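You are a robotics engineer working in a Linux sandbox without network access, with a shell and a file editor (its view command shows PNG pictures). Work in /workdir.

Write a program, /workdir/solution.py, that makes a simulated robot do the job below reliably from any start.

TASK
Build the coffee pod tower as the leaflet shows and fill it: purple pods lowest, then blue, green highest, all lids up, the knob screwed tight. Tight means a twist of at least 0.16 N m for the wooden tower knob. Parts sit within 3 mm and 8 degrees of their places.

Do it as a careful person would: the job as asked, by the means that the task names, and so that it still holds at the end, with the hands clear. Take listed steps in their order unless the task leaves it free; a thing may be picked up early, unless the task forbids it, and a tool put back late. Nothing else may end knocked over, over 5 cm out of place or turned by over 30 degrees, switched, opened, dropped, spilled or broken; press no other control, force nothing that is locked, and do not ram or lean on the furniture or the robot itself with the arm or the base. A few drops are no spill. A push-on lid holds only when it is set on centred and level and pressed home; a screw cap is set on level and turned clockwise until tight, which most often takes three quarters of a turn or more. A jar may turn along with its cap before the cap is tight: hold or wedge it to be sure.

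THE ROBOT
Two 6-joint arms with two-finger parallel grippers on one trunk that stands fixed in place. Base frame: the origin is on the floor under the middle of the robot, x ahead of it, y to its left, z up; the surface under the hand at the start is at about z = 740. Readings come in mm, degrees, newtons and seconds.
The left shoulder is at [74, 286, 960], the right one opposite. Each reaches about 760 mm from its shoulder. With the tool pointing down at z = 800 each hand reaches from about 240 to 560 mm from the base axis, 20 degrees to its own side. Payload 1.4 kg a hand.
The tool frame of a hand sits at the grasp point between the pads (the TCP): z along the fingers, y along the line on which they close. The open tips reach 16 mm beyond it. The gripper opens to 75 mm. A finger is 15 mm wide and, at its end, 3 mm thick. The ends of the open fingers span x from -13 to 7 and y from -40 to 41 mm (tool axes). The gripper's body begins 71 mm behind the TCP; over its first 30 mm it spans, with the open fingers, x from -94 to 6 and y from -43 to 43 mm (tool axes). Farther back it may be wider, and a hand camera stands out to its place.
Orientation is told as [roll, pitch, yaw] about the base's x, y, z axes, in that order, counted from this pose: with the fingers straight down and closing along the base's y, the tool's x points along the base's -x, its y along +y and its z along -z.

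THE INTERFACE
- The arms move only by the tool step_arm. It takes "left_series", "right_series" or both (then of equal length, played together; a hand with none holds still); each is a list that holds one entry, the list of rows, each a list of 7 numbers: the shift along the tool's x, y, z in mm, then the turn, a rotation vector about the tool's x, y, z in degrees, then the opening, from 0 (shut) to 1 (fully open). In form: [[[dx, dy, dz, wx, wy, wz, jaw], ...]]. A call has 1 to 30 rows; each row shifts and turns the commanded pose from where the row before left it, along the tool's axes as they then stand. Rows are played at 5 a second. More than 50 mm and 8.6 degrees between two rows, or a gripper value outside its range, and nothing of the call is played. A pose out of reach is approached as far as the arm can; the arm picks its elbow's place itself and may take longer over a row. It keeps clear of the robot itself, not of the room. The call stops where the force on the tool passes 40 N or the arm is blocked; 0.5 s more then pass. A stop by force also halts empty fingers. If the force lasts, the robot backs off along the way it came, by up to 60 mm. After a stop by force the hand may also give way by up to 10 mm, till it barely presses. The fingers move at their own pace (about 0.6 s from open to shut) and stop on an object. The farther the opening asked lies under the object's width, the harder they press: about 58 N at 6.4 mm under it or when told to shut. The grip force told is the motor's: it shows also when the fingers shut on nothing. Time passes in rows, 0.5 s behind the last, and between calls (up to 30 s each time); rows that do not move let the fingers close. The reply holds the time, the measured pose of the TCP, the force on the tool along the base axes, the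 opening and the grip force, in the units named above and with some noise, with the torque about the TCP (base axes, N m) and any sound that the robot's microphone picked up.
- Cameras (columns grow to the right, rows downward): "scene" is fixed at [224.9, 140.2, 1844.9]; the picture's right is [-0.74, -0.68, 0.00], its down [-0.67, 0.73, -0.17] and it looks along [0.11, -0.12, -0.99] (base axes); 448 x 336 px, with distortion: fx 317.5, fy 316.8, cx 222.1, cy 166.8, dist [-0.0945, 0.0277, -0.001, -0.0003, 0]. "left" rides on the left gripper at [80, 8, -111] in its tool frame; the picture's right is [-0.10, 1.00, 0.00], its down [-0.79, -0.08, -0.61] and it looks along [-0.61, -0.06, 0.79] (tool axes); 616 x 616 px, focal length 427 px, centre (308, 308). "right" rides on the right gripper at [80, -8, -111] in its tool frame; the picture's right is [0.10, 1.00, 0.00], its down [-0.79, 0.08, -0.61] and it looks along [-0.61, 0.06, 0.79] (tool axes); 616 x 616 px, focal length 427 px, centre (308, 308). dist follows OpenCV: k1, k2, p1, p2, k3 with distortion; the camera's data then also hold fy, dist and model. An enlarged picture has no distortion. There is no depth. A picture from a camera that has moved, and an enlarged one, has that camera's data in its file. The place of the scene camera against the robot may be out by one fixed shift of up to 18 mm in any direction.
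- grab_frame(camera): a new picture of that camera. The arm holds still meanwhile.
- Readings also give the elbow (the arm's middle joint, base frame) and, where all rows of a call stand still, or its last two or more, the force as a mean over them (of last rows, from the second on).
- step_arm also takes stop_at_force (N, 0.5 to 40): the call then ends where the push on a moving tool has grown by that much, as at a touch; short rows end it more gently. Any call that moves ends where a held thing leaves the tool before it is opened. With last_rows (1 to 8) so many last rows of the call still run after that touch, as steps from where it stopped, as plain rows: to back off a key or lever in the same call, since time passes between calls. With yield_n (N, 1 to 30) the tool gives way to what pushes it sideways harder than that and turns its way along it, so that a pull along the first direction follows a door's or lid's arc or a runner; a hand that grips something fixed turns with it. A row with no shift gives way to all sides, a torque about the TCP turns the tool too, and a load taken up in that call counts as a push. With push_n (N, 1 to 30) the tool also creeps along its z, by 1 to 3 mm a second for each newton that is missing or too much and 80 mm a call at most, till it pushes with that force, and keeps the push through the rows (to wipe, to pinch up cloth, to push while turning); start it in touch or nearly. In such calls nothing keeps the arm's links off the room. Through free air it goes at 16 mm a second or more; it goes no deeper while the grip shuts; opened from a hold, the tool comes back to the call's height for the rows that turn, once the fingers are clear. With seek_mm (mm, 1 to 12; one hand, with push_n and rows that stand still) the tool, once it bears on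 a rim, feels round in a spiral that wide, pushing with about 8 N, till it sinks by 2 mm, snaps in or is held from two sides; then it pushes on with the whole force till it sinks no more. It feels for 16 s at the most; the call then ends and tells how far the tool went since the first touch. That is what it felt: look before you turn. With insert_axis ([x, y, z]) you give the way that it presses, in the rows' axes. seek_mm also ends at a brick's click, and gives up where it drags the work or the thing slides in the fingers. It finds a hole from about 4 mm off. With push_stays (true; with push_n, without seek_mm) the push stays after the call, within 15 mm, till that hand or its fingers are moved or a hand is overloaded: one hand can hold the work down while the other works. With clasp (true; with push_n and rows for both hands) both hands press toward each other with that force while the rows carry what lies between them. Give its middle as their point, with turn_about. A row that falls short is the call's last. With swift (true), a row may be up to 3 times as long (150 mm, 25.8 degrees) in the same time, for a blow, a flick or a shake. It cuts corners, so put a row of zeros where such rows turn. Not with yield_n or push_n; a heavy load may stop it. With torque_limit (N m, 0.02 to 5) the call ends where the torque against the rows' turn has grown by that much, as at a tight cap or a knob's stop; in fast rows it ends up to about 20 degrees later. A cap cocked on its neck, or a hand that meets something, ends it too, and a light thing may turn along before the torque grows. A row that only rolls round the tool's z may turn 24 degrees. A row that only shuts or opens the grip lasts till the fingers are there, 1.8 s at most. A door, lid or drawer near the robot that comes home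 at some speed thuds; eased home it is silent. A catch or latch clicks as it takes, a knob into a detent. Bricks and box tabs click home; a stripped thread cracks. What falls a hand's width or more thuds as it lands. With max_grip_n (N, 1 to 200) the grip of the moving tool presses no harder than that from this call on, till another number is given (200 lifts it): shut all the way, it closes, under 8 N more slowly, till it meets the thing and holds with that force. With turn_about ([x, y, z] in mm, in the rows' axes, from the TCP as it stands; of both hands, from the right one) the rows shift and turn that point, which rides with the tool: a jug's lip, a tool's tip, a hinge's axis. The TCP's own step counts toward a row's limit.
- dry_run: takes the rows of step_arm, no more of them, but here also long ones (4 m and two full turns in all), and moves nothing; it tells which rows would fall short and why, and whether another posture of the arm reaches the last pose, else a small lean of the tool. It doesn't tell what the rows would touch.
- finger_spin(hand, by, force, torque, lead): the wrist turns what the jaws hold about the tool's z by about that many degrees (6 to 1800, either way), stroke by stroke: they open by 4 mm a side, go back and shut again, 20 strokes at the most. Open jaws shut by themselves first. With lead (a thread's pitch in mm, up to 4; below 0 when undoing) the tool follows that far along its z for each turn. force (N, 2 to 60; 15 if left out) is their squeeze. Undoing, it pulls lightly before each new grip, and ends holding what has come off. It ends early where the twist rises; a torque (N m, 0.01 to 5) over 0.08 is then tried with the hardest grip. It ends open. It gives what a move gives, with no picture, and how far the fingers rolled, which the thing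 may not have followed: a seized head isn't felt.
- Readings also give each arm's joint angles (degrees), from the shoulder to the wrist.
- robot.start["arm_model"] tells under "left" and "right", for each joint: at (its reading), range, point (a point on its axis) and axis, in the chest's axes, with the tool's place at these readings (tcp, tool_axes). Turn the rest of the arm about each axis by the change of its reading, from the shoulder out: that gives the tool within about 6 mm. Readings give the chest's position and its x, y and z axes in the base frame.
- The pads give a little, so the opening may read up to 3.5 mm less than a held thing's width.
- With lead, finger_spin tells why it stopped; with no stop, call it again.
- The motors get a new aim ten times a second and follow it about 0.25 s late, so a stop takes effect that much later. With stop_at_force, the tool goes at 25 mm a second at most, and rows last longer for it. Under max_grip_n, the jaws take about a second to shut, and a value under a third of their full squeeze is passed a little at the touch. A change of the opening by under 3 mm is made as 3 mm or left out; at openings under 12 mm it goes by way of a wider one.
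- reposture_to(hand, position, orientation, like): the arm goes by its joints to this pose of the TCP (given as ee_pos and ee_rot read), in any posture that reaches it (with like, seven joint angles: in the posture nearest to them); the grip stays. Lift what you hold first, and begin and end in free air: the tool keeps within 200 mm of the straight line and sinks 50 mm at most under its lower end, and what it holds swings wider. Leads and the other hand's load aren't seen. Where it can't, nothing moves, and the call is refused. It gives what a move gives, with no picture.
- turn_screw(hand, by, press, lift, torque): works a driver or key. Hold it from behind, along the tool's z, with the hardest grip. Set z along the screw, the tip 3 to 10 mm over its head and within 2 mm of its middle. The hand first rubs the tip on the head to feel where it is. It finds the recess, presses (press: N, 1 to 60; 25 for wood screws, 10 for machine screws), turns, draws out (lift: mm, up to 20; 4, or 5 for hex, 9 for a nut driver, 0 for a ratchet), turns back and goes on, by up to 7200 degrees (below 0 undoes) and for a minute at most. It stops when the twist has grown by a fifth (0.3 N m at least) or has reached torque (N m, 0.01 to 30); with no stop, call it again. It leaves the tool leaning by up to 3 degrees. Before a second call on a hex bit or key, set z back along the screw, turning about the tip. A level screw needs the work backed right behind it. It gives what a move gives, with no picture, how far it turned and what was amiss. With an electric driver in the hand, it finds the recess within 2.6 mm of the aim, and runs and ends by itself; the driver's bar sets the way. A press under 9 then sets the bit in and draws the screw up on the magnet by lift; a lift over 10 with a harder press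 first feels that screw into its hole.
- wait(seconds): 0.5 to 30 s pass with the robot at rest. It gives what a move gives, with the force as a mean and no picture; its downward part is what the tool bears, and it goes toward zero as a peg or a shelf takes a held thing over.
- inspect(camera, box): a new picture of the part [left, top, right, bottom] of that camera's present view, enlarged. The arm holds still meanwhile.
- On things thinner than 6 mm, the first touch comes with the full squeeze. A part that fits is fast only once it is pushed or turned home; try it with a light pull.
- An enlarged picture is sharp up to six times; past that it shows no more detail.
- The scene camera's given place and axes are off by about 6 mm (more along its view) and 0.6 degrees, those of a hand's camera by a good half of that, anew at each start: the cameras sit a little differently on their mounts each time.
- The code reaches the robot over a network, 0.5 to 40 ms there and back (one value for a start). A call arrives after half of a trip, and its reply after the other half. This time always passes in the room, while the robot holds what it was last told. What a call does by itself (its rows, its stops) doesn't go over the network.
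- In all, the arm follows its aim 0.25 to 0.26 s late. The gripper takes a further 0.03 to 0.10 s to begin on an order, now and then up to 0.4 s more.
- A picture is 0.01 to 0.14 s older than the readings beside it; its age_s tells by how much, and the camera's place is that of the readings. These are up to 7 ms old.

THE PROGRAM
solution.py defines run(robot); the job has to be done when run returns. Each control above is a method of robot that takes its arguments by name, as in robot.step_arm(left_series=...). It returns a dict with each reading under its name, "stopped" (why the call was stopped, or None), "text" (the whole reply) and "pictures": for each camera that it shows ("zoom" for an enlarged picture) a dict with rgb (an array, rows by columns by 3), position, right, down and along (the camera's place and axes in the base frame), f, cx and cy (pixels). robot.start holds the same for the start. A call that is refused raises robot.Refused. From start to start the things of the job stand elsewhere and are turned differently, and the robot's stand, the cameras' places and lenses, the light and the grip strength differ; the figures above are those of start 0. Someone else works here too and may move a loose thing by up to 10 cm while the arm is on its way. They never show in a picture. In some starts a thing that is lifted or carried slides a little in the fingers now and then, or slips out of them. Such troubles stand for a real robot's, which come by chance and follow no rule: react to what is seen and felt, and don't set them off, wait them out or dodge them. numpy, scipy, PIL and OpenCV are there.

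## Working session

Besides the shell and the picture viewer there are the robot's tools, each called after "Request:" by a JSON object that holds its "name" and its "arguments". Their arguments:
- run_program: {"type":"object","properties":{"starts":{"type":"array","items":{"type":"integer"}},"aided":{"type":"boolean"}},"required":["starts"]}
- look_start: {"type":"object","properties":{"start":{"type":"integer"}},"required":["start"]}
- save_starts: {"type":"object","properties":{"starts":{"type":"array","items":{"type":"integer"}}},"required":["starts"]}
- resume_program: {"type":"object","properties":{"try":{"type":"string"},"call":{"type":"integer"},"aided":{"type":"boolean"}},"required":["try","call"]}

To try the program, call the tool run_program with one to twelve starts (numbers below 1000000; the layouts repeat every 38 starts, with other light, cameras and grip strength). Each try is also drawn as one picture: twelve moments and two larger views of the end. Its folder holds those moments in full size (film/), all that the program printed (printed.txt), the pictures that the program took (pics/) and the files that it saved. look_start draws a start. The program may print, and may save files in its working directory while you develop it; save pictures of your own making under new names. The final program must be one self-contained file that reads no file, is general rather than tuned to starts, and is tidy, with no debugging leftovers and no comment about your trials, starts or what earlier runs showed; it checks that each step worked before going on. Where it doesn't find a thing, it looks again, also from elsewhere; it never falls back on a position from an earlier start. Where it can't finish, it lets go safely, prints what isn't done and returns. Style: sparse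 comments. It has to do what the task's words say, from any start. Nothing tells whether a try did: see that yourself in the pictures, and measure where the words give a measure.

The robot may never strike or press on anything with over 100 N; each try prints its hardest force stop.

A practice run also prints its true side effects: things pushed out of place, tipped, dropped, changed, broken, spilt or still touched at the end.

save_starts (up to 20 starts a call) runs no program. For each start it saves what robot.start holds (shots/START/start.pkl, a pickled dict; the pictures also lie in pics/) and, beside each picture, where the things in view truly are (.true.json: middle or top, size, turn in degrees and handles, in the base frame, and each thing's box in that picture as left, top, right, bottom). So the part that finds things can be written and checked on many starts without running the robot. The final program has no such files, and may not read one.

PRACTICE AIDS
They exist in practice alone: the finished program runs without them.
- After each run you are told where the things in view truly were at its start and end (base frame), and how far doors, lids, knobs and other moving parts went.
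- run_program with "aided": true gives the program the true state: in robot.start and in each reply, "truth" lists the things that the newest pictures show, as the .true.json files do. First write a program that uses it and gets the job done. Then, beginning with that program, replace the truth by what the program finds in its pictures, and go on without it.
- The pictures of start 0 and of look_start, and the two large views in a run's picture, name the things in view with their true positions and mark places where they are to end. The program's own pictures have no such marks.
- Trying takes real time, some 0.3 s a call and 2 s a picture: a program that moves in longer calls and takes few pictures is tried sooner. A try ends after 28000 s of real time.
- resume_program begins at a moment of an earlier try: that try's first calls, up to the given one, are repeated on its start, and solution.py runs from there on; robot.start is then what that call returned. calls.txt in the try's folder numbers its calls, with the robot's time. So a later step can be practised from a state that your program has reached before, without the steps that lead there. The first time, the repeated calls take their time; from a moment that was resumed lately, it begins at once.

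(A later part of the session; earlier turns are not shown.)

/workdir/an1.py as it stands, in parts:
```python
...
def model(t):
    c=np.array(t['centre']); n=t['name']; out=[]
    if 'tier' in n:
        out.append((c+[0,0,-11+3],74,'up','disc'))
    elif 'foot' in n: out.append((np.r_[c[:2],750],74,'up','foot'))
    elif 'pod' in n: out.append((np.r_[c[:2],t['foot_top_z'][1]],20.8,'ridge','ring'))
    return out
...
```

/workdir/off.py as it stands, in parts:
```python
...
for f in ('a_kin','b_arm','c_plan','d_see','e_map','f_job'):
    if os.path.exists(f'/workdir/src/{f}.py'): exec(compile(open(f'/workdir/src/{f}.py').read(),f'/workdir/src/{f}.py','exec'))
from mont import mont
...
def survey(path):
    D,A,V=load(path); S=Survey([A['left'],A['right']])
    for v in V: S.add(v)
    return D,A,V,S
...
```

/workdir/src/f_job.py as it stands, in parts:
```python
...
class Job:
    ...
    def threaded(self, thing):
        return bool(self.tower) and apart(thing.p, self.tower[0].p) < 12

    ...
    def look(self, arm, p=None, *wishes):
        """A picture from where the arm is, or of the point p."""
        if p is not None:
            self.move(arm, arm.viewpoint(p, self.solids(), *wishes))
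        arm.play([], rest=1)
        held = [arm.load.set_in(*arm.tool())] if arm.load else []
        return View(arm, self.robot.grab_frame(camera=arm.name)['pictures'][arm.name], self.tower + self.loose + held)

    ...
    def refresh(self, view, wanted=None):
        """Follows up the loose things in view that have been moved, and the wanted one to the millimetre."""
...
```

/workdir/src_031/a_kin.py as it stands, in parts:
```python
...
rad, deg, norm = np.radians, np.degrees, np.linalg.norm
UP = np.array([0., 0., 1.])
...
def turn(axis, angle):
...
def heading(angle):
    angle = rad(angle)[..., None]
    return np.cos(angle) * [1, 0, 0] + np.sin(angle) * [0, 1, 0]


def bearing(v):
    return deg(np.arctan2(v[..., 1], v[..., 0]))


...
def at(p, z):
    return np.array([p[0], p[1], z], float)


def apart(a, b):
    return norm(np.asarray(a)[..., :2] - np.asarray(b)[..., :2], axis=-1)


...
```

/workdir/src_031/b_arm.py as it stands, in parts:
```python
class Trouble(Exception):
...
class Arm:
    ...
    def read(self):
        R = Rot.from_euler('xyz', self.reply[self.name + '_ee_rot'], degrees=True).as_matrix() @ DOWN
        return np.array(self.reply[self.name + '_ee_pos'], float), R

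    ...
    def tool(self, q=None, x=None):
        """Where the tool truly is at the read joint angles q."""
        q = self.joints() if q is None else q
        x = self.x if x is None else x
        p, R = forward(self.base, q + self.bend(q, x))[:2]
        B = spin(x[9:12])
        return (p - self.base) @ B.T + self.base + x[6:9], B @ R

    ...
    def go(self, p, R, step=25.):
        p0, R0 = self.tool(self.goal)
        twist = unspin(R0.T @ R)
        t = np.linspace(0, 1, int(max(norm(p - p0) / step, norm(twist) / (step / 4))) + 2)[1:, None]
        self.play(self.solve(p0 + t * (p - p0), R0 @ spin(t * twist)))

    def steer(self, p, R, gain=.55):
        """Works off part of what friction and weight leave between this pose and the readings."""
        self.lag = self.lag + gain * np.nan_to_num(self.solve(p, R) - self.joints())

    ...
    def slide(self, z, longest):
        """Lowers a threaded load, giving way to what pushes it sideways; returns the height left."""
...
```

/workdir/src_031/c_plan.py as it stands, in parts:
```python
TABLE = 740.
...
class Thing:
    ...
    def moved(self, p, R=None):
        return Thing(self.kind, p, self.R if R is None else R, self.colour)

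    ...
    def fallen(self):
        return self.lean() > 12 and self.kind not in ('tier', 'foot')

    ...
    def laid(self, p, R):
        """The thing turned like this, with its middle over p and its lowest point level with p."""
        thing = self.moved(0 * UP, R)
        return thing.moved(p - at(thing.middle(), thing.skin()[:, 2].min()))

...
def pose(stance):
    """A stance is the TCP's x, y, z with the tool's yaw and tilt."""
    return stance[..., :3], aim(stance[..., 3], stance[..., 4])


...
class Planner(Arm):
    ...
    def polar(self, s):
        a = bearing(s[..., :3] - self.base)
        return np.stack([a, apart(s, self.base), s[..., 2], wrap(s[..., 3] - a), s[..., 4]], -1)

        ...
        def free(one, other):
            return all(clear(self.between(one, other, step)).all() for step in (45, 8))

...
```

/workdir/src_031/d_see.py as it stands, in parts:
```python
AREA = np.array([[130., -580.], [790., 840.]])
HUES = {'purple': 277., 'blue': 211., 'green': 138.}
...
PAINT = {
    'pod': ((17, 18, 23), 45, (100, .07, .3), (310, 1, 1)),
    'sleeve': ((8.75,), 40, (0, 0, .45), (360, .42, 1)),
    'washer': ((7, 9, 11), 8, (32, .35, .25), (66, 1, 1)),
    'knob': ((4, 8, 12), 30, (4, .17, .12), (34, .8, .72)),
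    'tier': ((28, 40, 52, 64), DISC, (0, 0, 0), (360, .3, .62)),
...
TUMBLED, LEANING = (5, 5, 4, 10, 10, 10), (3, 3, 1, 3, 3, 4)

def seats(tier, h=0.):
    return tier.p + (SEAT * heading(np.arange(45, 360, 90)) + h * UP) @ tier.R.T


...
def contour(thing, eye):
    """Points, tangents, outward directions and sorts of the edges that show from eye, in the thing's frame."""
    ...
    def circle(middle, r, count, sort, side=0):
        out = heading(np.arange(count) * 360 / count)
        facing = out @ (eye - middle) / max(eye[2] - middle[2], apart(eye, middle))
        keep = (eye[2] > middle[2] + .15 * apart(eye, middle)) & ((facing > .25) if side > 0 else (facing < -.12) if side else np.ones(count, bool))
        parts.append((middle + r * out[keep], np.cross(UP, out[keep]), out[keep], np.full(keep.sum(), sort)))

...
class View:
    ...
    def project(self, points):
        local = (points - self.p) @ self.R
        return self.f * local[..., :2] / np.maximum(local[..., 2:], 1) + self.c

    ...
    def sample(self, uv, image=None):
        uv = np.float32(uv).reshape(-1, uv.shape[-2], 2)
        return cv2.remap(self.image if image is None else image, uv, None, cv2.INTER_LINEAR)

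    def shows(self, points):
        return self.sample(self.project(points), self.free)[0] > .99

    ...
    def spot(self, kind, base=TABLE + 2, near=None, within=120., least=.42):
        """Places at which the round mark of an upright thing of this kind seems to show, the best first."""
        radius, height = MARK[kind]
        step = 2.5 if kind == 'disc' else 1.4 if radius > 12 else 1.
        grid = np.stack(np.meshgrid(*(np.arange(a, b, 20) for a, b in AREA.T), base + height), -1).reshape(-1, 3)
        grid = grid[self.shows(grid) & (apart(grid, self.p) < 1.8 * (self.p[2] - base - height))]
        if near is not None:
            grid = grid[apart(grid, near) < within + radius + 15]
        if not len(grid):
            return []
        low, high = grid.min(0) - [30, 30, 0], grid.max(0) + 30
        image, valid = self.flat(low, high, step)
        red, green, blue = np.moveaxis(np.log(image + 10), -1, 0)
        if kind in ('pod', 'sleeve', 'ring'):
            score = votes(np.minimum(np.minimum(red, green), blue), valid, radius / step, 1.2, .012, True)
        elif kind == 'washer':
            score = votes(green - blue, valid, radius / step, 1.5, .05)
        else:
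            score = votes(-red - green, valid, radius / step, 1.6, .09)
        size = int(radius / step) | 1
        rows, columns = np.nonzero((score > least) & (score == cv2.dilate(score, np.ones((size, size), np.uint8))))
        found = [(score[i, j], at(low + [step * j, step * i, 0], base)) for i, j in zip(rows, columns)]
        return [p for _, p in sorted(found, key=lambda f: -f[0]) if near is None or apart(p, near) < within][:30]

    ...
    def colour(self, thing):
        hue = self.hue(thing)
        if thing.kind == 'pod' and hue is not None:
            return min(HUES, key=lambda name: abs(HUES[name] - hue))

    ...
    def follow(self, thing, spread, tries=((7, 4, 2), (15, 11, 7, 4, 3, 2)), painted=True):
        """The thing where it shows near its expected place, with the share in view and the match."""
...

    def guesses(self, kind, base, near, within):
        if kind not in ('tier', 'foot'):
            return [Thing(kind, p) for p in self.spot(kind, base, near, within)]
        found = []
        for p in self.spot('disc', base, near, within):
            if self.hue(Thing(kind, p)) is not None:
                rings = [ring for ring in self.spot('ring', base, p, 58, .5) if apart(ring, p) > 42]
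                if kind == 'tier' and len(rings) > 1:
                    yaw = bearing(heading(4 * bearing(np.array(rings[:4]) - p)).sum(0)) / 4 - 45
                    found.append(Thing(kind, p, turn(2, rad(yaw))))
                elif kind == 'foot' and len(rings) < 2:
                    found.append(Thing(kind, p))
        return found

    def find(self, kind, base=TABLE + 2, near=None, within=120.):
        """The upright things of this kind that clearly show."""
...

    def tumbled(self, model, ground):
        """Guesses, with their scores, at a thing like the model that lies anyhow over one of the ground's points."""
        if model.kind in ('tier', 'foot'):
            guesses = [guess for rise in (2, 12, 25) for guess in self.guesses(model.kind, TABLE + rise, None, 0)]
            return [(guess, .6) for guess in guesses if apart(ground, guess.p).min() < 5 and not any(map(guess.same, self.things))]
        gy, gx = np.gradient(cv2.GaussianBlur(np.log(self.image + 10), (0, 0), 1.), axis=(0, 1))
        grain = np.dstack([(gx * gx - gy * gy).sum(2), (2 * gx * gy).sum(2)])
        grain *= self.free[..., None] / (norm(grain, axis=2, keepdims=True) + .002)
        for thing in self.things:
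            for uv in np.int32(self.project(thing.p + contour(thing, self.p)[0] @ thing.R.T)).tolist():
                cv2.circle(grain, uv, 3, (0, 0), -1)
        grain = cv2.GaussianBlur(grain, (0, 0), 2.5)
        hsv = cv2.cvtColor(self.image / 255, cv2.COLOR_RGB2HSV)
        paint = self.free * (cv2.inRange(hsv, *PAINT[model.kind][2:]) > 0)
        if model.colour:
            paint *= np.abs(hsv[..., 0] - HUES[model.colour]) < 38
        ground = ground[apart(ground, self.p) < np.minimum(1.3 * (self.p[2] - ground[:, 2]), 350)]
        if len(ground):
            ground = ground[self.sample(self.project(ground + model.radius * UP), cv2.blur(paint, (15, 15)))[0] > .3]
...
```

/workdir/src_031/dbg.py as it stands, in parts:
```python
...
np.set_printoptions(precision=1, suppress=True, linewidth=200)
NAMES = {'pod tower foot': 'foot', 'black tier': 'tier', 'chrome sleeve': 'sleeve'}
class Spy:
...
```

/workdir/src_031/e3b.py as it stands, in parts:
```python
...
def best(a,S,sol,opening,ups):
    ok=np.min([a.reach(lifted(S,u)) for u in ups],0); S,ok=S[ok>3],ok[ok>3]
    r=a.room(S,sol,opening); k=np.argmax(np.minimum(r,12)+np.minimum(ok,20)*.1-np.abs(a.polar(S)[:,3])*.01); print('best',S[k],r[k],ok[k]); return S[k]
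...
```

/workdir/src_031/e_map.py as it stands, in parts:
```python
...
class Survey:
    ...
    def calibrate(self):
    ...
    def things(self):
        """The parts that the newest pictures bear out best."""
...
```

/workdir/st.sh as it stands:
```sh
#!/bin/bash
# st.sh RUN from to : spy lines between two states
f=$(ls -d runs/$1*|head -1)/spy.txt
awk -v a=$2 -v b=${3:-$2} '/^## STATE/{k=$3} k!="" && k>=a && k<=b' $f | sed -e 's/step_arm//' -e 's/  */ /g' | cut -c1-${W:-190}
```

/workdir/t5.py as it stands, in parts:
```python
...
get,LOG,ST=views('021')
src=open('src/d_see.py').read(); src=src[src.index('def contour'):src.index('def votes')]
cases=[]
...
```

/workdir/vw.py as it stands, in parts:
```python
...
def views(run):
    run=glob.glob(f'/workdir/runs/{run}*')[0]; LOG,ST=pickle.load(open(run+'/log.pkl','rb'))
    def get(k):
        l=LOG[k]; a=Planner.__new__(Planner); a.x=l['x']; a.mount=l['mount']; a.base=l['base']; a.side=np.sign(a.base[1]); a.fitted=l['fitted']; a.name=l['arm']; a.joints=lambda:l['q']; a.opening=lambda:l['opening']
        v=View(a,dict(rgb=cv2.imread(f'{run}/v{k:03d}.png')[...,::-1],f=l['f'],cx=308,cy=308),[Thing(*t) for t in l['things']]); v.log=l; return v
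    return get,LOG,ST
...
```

View /workdir/view/m.png

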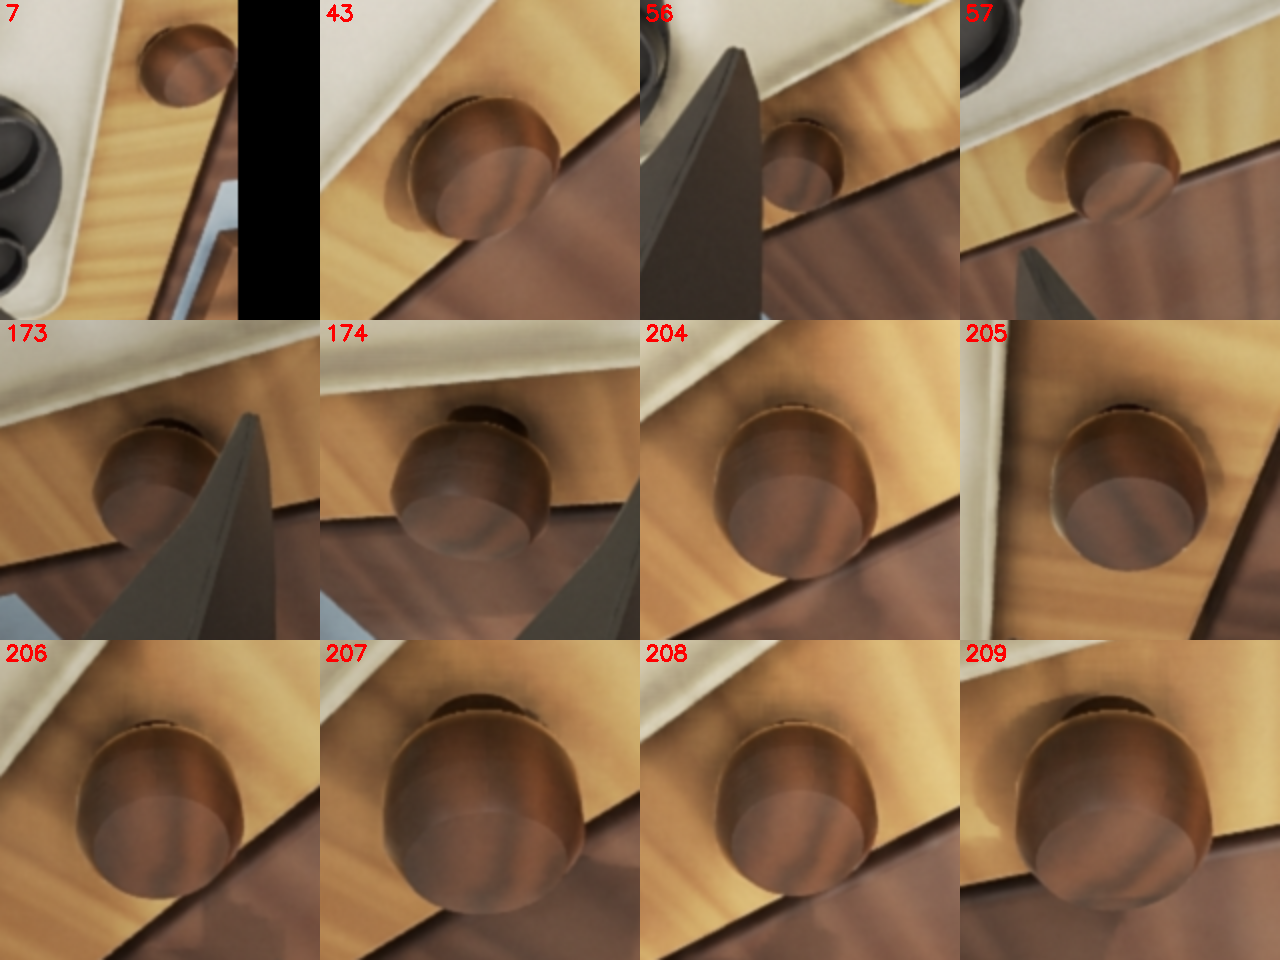

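```bash
cd /workdir && python - <<'E'
s=open('src/d_see.py').read()
def rep(a,b,n=1):
    global s
    assert s.count(a)==n,(a,s.count(a)); s=s.replace(a,b)
i=s.index("    def tumbled(self, model, ground):")
s=s[:i]+'''    def tumbled(self, model, ground):
        """Guesses, with their scores, at a thing like the model that lies anyhow over one of the ground's points."""
        if model.kind in ('tier', 'foot'):
            guesses = [guess for rise in (2, 12, 25) for guess in self.guesses(model.kind, TABLE + rise, None, 0)]
            return [(guess, .6) for guess in guesses if apart(ground, guess.p).min() < 5 and not any(map(guess.same, self.things))]
        guesses = []
        for guess, score in self.outlines(model, ground, [(0, 0), (0, 180)] + [(yaw, lean) for lean in (45, 85) for yaw in range(0, 360, 15)], 24):
            thing, _, share = self.follow(guess, TUMBLED, [(9, 6, 4, 3, 2)])
            guesses.append((thing, score + share / 2 * (self.colour(thing) == model.colour)))
        return sorted(guesses, key=lambda guess: -guess[1])
'''
rep('''    def guesses(self, kind, base, near, within):
        if kind not in ('tier', 'foot'):
            return [Thing(kind, p) for p in self.spot(kind, base, near, within)]
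        found = []
''','''    def outlines(self, model, ground, angles, count):
        """The model at the points and angles at which its outline and colour best suit the picture, with scores."""
        gy, gx = np.gradient(cv2.GaussianBlur(np.log(self.image + 10), (0, 0), 1.), axis=(0, 1))
        grain = np.dstack([(gx * gx - gy * gy).sum(2), (2 * gx * gy).sum(2)])
        grain *= self.free[..., None] / (norm(grain, axis=2, keepdims=True) + .002)
        for thing in self.things:
            for uv in np.int32(self.project(thing.p + contour(thing, self.p)[0] @ thing.R.T)).tolist():
                cv2.circle(grain, uv, 3, (0, 0), -1)
        grain = cv2.GaussianBlur(grain, (0, 0), 2.5)
        hsv = cv2.cvtColor(self.image / 255, cv2.COLOR_RGB2HSV)
        paint = self.free * (cv2.inRange(hsv, *PAINT[model.kind][2:]) > 0)
        if model.colour:
            paint *= np.abs(hsv[..., 0] - HUES[model.colour]) < 38
        ground = ground[apart(ground, self.p) < np.minimum(1.3 * (self.p[2] - ground[:, 2]), 350)]
        if len(ground):
            ground = ground[self.sample(self.project(ground + model.radius * UP), cv2.blur(paint, (15, 15)))[0] > .3]
        cells = np.unique(ground // [90, 90, 30], axis=0, return_inverse=True)[1].ravel()
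        poses = [model.laid(0 * UP, turn(2, rad(yaw)) @ turn(1, rad(lean))) for yaw, lean in angles]
        scores = np.zeros((len(ground), len(poses)))
        for cell in np.unique(cells):
            places = ground[cells == cell]
            middle = places.mean(0)
            for k, thing in enumerate(poses):
                points, along = (part @ thing.R.T for part in contour(thing, self.p - middle)[:2])
                points = points + thing.p
                uv = self.project(middle + points)
                angle = 2 * bearing(self.project(middle + points + .1 * along) - uv)
                hits = -(self.sample(self.project(places[:, None] + points), grain) * heading(angle)[:, :2]).sum(2)
                quarters = [hits[:, part].mean(1) for part in np.array_split(np.argsort(bearing(uv - uv.mean(0))), 4)]
                scores[cells == cell, k] = (hits.mean(1) + np.min(quarters, 0)) / 2
        found, axes = [], np.array([thing.R[:, 2] for thing in poses])
        while len(found) < count and scores.max(initial=0) > .1:
            i, k = np.unravel_index(scores.argmax(), scores.shape)
            found.append((poses[k].moved(poses[k].p + ground[i]), scores[i, k]))
            scores[np.ix_(apart(ground, ground[i]) < 9, axes @ axes[k] > .3)] = 0
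        return found

    def guesses(self, kind, base, near, within):
        found = []
        if kind in OUTLINED:
            ground = grid(4, base)
            ground = ground if near is None else ground[apart(ground, near) < within]
            found = [thing for thing, _ in self.outlines(Thing(kind, 0 * UP), ground, [(0, 0)], 4)]
        if kind not in ('tier', 'foot'):
            return found + [Thing(kind, p) for p in self.spot(kind, base, near, within)]
''')
rep('''        grid = np.stack(np.meshgrid(*(np.arange(a, b, 20) for a, b in AREA.T), base + height), -1).reshape(-1, 3)
        grid = grid[self.shows(grid) & (apart(grid, self.p) < 1.8 * (self.p[2] - base - height))]
        if near is not None:
            grid = grid[apart(grid, near) < within + radius + 15]
        if not len(grid):
            return []
        low, high = grid.min(0) - [30, 30, 0], grid.max(0) + 30
''','''        points = grid(20, base + height)
        points = points[self.shows(points) & (apart(points, self.p) < 1.8 * (self.p[2] - base - height))]
        if near is not None:
            points = points[apart(points, near) < within + radius + 15]
        if not len(points):
            return []
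        low, high = points.min(0) - [30, 30, 0], points.max(0) + 30
''')
rep('''def seats(tier, h=0.):''','''OUTLINED = ('knob', 'washer')


def grid(step, z):
    return np.stack(np.meshgrid(*(np.arange(a, b, step) for a, b in AREA.T), z), -1).reshape(-1, 3)


def seats(tier, h=0.):''')
open('src/d_see.py','w').write(s)
E
cat > t32.py <<'E'
from vw import *
import off
NAME={'knob':'wooden tower knob','washer':'brass collar','sleeve':'chrome sleeve'}
for run in sys.argv[1:]:
    get,LOG,ST=views(run); X={l['arm']:l['x'] for l in LOG}
    n0=min(k for k,l in enumerate(LOG) if l['tower']>0)
    for kind in ('knob','washer','sleeve'):
        res={}
        for mode in ((),(kind,)):
            off.OUTLINED=mode; t0=time.time(); tp=fp=n=0
            for k in range(n0):
                LOG[k]['x']=X[LOG[k]['arm']]; LOG[k]['fitted']=True; v=get(k); v.things=[]
                T=[np.array(t['centre']) for l in LOG[:n0] for t in l['truth'] if t['name']==NAME[kind]]
                F=v.find(kind)
                for f in F:
                    if T and apart(np.array(T),f.p).min()<28: tp+=1
                    else: fp+=1; print('    fp',mode,k,f.p)
            res[mode]=(tp,fp,round(time.time()-t0,1))
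        print(run,kind,T[0] if T else None,res)
E
OMP_NUM_THREADS=1 python t32.py 031_start8 031_start7 & OMP_NUM_THREADS=1 python t32.py 031_start3 031_start4 > /tmp/o2; wait; cat /tmp/o2
```

```text
    fp ('knob',) 7 [458.35 697.06 742.01]
    fp ('knob',) 42 [459.94 696.55 742.01]
    fp ('knob',) 43 [461.69 694.64 742.02]
031_start8 knob None {(): (0, 0, 6.1), ('knob',): (0, 3, 13.1)}
    fp () 7 [379.13 653.47 742.01]
    fp () 8 [379.66 652.02 742.01]
    fp () 9 [381.95 653.05 742.01]
    fp () 42 [380.96 651.93 742.01]
    fp () 55 [378.78 653.27 742.01]
    fp () 56 [380.76 651.72 742.01]
    fp ('washer',) 7 [379.12 653.42 742.01]
    fp ('washer',) 8 [379.66 652.02 742.01]
    fp ('washer',) 9 [381.96 653.05 742.01]
    fp ('washer',) 42 [380.97 651.94 742.01]
    fp ('washer',) 55 [378.78 653.25 742.01]
    fp ('washer',) 56 [380.76 651.72 742.01]
    fp ('washer',) 58 [379.89 653.85 742.01]
031_start8 washer None {(): (0, 6, 4.5), ('washer',): (0, 7, 11.3)}
    fp () 0 [546.48 -98.95 742.  ]
    fp () 2 [548.07 -96.1  742.  ]
    fp () 3 [545.9  -98.37 742.01]
    fp () 4 [547.59 -97.02 742.  ]
    fp () 10 [544.55 -94.56 742.  ]
    fp () 11 [545.81 -95.43 742.  ]
    fp () 12 [547.22 -97.17 742.  ]
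    fp () 13 [546.47 -94.34 742.  ]
    fp () 15 [546.68 -94.99 742.  ]
    fp () 21 [546.7  -95.4  741.99]
    fp () 47 [545.39 -94.3  742.01]
    fp () 48 [547.13 -94.74 742.  ]
    fp () 61 [545.77 -94.85 742.01]
    fp () 62 [546.3  -92.82 741.99]
    fp () 70 [ 547.03 -100.82  742.  ]
    fp ('sleeve',) 0 [546.48 -98.95 742.  ]
    fp ('sleeve',) 2 [548.07 -96.1  742.  ]
    fp ('sleeve',) 3 [545.9  -98.37 742.01]
    fp ('sleeve',) 4 [547.59 -97.02 742.  ]
    fp ('sleeve',) 10 [544.55 -94.56 742.  ]
    fp ('sleeve',) 11 [545.81 -95.43 742.  ]
    fp ('sleeve',) 12 [547.22 -97.17 742.  ]
    fp ('sleeve',) 13 [546.47 -94.34 742.  ]
    fp ('sleeve',) 15 [546.68 -94.99 742.  ]
    fp ('sleeve',) 21 [546.7  -95.4  741.99]
    fp ('sleeve',) 47 [545.39 -94.3  742.01]
    fp ('sleeve',) 48 [547.13 -94.74 742.  ]
    fp ('sleeve',) 61 [545.77 -94.85 742.01]
    fp ('sleeve',) 62 [546.3  -92.82 741.99]
    fp ('sleeve',) 70 [ 547.03 -100.82  742.  ]
031_start8 sleeve [543.  63. 764.] {(): (20, 15, 16.7), ('sleeve',): (20, 15, 26.8)}
    fp () 5 [287.92 512.8  742.03]
    fp () 7 [287.37 512.   742.03]
    fp () 8 [287.39 511.12 742.01]
    fp () 9 [288.46 511.72 742.02]
    fp ('knob',) 5 [287.84 512.84 742.03]
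    fp ('knob',) 7 [287.46 511.99 742.04]
    fp ('knob',) 8 [287.39 511.14 742.02]
    fp ('knob',) 9 [288.47 511.7  742.02]
031_start7 knob None {(): (0, 4, 3.1), ('knob',): (0, 4, 7.7)}
    fp () 3 [ 650.05 -189.27  742.  ]
    fp () 7 [334.35 573.13 742.  ]
    fp () 9 [335.76 572.7  742.  ]
    fp () 15 [ 667.73 -193.64  741.98]
    fp ('washer',) 3 [ 650.05 -189.27  742.  ]
    fp ('washer',) 7 [334.35 573.11 742.  ]
    fp ('washer',) 9 [335.75 572.69 742.  ]
    fp ('washer',) 15 [ 667.73 -193.64  741.98]
031_start7 washer None {(): (0, 4, 2.5), ('washer',): (0, 4, 5.7)}
    fp () 3 [ 502.   -250.02  742.  ]
    fp () 10 [444.51  11.47 742.  ]
    fp () 13 [ 501.55 -245.94  742.  ]
    fp () 14 [ 502.12 -246.56  742.  ]
    fp () 15 [ 502.87 -245.35  742.  ]
    fp ('sleeve',) 3 [ 502.   -250.02  742.  ]
    fp ('sleeve',) 10 [444.51  11.47 742.  ]
    fp ('sleeve',) 13 [ 501.55 -245.94  742.  ]
    fp ('sleeve',) 14 [ 502.12 -246.56  742.  ]
    fp ('sleeve',) 15 [ 502.87 -245.35  742.  ]
031_start7 sleeve [496. -27. 764.] {(): (13, 5, 11.1), ('sleeve',): (13, 5, 16.4)}
    fp () 7 [439.59 527.31 742.03]
    fp ('knob',) 5 [439.55 526.37 742.03]
    fp ('knob',) 6 [439.97 526.57 742.06]
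    fp ('knob',) 7 [439.59 527.29 742.03]
    fp ('knob',) 8 [437.65 522.5  742.  ]
031_start3 knob None {(): (0, 1, 4.0), ('knob',): (0, 4, 9.1)}
    fp () 0 [479.02 353.41 742.  ]
    fp () 4 [479.42 353.07 742.01]
    fp () 5 [479.67 352.68 742.  ]
    fp () 6 [479.27 352.47 742.  ]
    fp () 7 [479.73 352.21 742.  ]
    fp () 8 [479.1  350.28 742.  ]
    fp () 12 [480.96 355.36 742.  ]
    fp () 13 [478.4  356.02 742.03]
    fp () 34 [479.38 353.87 742.02]
    fp ('washer',) 0 [479.02 353.41 742.01]
    fp ('washer',) 4 [479.41 353.14 742.  ]
    fp ('washer',) 5 [479.66 352.68 742.  ]
    fp ('washer',) 6 [479.25 352.46 742.  ]
    fp ('washer',) 7 [479.72 352.19 742.  ]
    fp ('washer',) 8 [479.11 350.24 742.  ]
    fp ('washer',) 12 [480.96 355.36 742.  ]
    fp ('washer',) 13 [478.4  356.02 742.03]
    fp ('washer',) 34 [479.36 353.86 742.02]
031_start3 washer None {(): (0, 9, 3.0), ('washer',): (0, 9, 7.2)}
    fp () 10 [ 647.21 -345.4   742.01]
    fp () 15 [ 649.1  -347.23  742.01]
    fp () 16 [ 648.11 -345.97  742.01]
    fp ('sleeve',) 10 [ 647.21 -345.4   742.01]
    fp ('sleeve',) 15 [ 649.1  -347.23  742.01]
    fp ('sleeve',) 16 [ 648.11 -345.97  742.01]
031_start3 sleeve [ 643. -137.  764.] {(): (13, 3, 8.8), ('sleeve',): (13, 3, 14.1)}
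    fp () 4 [345.12 356.6  742.02]
    fp () 5 [345.81 355.55 742.02]
    fp () 7 [345.11 353.66 742.04]
    fp () 8 [345.16 353.25 742.  ]
    fp ('knob',) 0 [344.2  356.64 742.01]
    fp ('knob',) 4 [345.12 356.58 742.02]
    fp ('knob',) 5 [345.67 355.56 742.01]
    fp ('knob',) 7 [345.09 353.62 742.04]
    fp ('knob',) 8 [345.14 353.28 742.  ]
031_start4 knob None {(): (0, 4, 3.5), ('knob',): (0, 5, 8.9)}
    fp () 2 [775.87 206.61 742.  ]
    fp () 4 [407.21 480.59 742.01]
    fp () 5 [407.87 479.88 742.  ]
    fp () 7 [407.06 479.37 742.  ]
    fp () 8 [407.93 477.79 742.  ]
    fp () 9 [408.26 478.95 742.  ]
    fp () 15 [ 718.81 -317.85  742.02]
    fp ('washer',) 2 [775.87 206.61 742.  ]
    fp ('washer',) 4 [407.21 480.59 742.01]
    fp ('washer',) 5 [407.86 479.87 742.  ]
    fp ('washer',) 7 [407.06 479.37 742.  ]
    fp ('washer',) 8 [407.97 477.81 741.99]
    fp ('washer',) 9 [408.25 478.94 742.01]
    fp ('washer',) 15 [ 718.81 -317.85  742.02]
031_start4 washer None {(): (0, 7, 2.6), ('washer',): (0, 7, 6.3)}
    fp () 14 [ 369.8  -414.38  742.  ]
    fp () 15 [ 371.47 -415.48  741.99]
    fp () 17 [ 370.99 -416.34  742.  ]
    fp () 18 [ 370.26 -412.96  742.  ]
    fp () 19 [ 371.02 -414.58  741.99]
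    fp ('sleeve',) 14 [ 369.8  -414.38  742.  ]
    fp ('sleeve',) 15 [ 371.49 -415.49  741.99]
    fp ('sleeve',) 17 [ 370.98 -416.34  742.  ]
    fp ('sleeve',) 18 [ 370.26 -412.98  742.  ]
    fp ('sleeve',) 19 [ 371.01 -414.58  741.99]
031_start4 sleeve [ 530. -130.  764.] {(): (14, 5, 9.5), ('sleeve',): (14, 5, 14.3)}
```

```bash
cd /workdir && cat > ed.py <<'E'
class Ed:
    def __init__(s,f): s.f=f'/workdir/src/{f}.py'; s.s=open(s.f).read()
    def __call__(s,a,b,n=1):
        assert s.s.count(a)==n,(a,s.s.count(a)); s.s=s.s.replace(a,b); open(s.f,'w').write(s.s)
E
python - <<'E'
from ed import Ed
r=Ed('d_see')
r("OUTLINED = ('knob', 'washer')\n\n\n","")
r("if kind in OUTLINED:","if kind in ('knob', 'washer'):")
r=Ed('b_arm')
r('''        z, now, pushed = self.tool(self.goal)[0][2], self.tool()[0], 0.
        while now[2] - p[2] > .8 and pushed < push:
            step = np.clip((now[2] - p[2]) / 2.5, 2.5, longest)
            self.steer(at(p, now[2]), R, .5 if pushed < 2 else .1)
            z -= step
            self.go(at(p, z), R, 8)
            before, now = now, self.tool()[0]
            pushed = max(pushed + .82 * step - (before - now)[2], 0)
''','''        z, now, pushed, probe = self.tool(self.goal)[0][2], self.tool()[0], 0., False
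        while now[2] - p[2] > .8 and (pushed < push or probe):
            step = np.clip((now[2] - p[2]) / 2.5, 2.5, 4 if probe else longest)
            self.steer(at(p, now[2]), R, .5 if pushed < 2 else .1)
            z -= step
            self.go(at(p, z), R, 8)
            before, now = now, self.tool()[0]
            gone = before[2] - now[2]
            pushed = 0 if probe and gone > .55 * step else max(pushed + .82 * step - gone, 0)
            # Friction alone can swallow part of a long step; a short one tells.
            probe = pushed > 2 and step > 5
''')
r=Ed('e_map')
r('''    def things(self):
        """The parts that the newest pictures bear out best."""''','''    def things(self, back=np.inf):
        """The parts before the line back that the newest pictures bear out best."""''')
r("if not any(str(other) == str(thing) and apart(other.p, p) < 14 for other in guesses):","if p[0] < back and not any(str(other) == str(thing) and apart(other.p, p) < 14 for other in guesses):")
r=Ed('f_job')
r('''        survey.calibrate()
        self.loose = survey.things()
        with suppress''','''        survey.calibrate()
        self.loose = survey.things(self.ground.back + 40)
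        with suppress''')
r('''        if kind in ('tier', 'sleeve', 'washer'):
            arm.slide(p[2] - .5 + (kind == 'sleeve') * max(entry - 96, 0), 15)
''','''        if kind in ('tier', 'sleeve', 'washer'):
            if arm.slide(p[2] - .5 + (kind == 'sleeve') * max(entry - 96, 0), 15 if kind == 'tier' else 6) > 10:
                raise Trouble(f'the {target} sticks on the post')
''')
r('''        view = self.look(arm, thing.middle(), .6 * arm.polar(stance)[3], -10, 200)
        self.refresh(view, None if thing.fallen() else thing)
''','''        awry = thing.fallen() or self.threaded(thing)
        self.refresh(self.look(arm, thing.middle(), .6 * arm.polar(stance)[3], -10, 200), None if awry else thing)
''')
r('''        self.refresh(self.look(arm), thing)
        p, R = pose(regrip''','''        if not self.threaded(thing):
            self.refresh(self.look(arm), thing)
        p, R = pose(regrip''')
r('''            if thing.fallen():
                self.ghosts''','''            if awry:
                self.ghosts''')
r('''        if wrong:
            self.loose.append(wrong[-1])
''','''        if wrong:
            self.loose.append(wrong[-1] if kind == 'pod' else wrong[-1].moved(at(target.p, wrong[-1].p[2])))
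''')
E
./mk.sh src/dbg.py; grep -n "ghosts" src/f_job.py; ./st.sh 031_start8 42 | grep -v follow | tail -24
```

```text
79:        self.loose, self.tower, self.unseen, self.ghosts = [], [], [], []
257:        count, guesses, tried = self.missing()[str(lost)], [], list(self.ghosts)
270:        self.ghosts = []
393:                self.ghosts += [thing.middle()] * bool(arm.opening() < 3)
## view 161 [-65.6 566.1 838.8 0.7 -30. ]
1267 l rows 2 [0. 0. 0. 0. 0. 0.] jaw 0.48 {'max_grip_n': 200} t 1407.3 F [-0.8, -1.1, 0.1] T 0.0 open 36.5 0.0 p [ 291.6 -215.3 839.9] 
1268 l rows 3 [-19.2 3.6 22.9 2.6 -0.1 4.4] jaw 0.48 t 1408.4 F [-0.1, 0.1, -0.3] T 0.03 open 36.5 0.1 p [ 303.3 -239.1 830.6] 
1269 l rows 1 [-0.4 2.7 0.2 0.1 0.3 -0.1] jaw 0.48 t 1409.1 F [-4.9, 7.5, -0.2] T 0.07 open 36.5 0.0 p [ 307.2 -238.3 828. ] 
1270 l rows 1 [0. 0. 0. 0. 0. 0.] jaw 0.48 t 1409.9 F [-0.3, 1.1, 0.7] T 0.0 open 36.5 0.1 p [ 307.2 -238.5 828.5] 
1271 grab_frame l rows 0 jaw 0.00 {'camera': 'left'}
## view 162 [-65.2 593.1 826.4 -4.8 -30. ]
1272 l rows 1 [-0.8 2.2 1. 0. 0. -0. ] jaw 0.48 t 1410.7 F [2.8, -2.9, -0.2] T -0.02 open 36.5 0.0 p [ 310.1 -239. 828.4] 
## > sink ([ 311.2 -238.8 775.8], R)
1273 l rows 3 [ 8.5 0.1 18.1 0.1 0.2 0. ] jaw 0.48 t 1411.8 F [4.2, -5.3, 1.1] T 0.02 open 36.5 0.1 p [ 309.6 -238.9 811.7] 
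1274 l rows 2 [ 6. 0.5 13.1 0.1 0.1 0. ] jaw 0.48 t 1412.8 F [3.4, -5.0, -0.3] T -0.03 open 36.5 0.0 p [ 311.3 -238. 795. ] 
1275 l rows 1 [ 2.9 -0.3 7.2 -0.1 -0.1 -0. ] jaw 0.48 t 1413.5 F [-3.4, 6.9, -0.2] T 0.05 open 36.5 0.0 p [ 311.1 -237.5 784. ] 
1276 l rows 1 [ 0.8 -0.2 3.4 -0.1 -0.4 -0. ] jaw 0.48 t 1414.3 F [2.4, -4.7, 0.3] T -0.02 open 36.5 0.2 p [ 311. -240.8 783.5] 
1277 l rows 1 [ 1.5 0. 2.7 -0. 0. -0. ] jaw 0.48 t 1415.0 F [2.8, -5.0, -0.6] T -0.03 open 36.5 0.0 p [ 311.4 -240.1 780.1] 
1278 l rows 1 [ 1.7 0. 2. -0. 0.1 -0.1] jaw 0.48 t 1415.7 F [-0.3, 0.4, 0.3] T -0.01 open 36.5 0.0 p [ 312.3 -240.3 778.8] 
1279 l rows 1 [ 1.2 -0.1 2.2 -0. 0. -0. ] jaw 0.48 t 1416.5 F [0.4, 0.6, 0.8] T 0.0 open 36.5 0.0 p [ 311.8 -239.9 777. ] 
1280 l rows 1 [ 1.2 -0.1 2.2 -0. 0. -0. ] jaw 0.48 t 1417.2 F [2.7, -5.2, -0.9] T 0.0 open 36.5 0.1 p [ 311.2 -239.1 772.7] 
## < sink -3.11
1281 l rows 2 [0. 0. 0. 0. 0. 0.] jaw 0.00 {'max_grip_n': 15} t 1419.3 F [-1.0, 0.2, 0.6] T -0.02 open 19.1 15.7 p [ 311.1 -237.8 767.9] 
1282 l rows 2 [0. 0. 0. 0. 0. 0.] jaw 0.00 {'max_grip_n': 15} t 1420.2 F [-0.6, -0.1, 0.3] T 0.01 open 19.1 15.6 p [ 311.1 -237.8 767.9] 
1283 l rows 4 [-24. 1.1 -50.5 0. 0. -0. ] jaw 0.00 t 1421.6 F [-0.9, 3.3, -2.0] T -0.01 open 19.1 16.3 p [ 310.2 -234.6 814.1] 
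## > put (left, (<sleeve [420.6 225.5 902. ] lean 0.0 yaw 79.3>), True)
## ! put Trouble('the sleeve cannot be set down')
## ! add Trouble('the sleeve cannot be set down')
```

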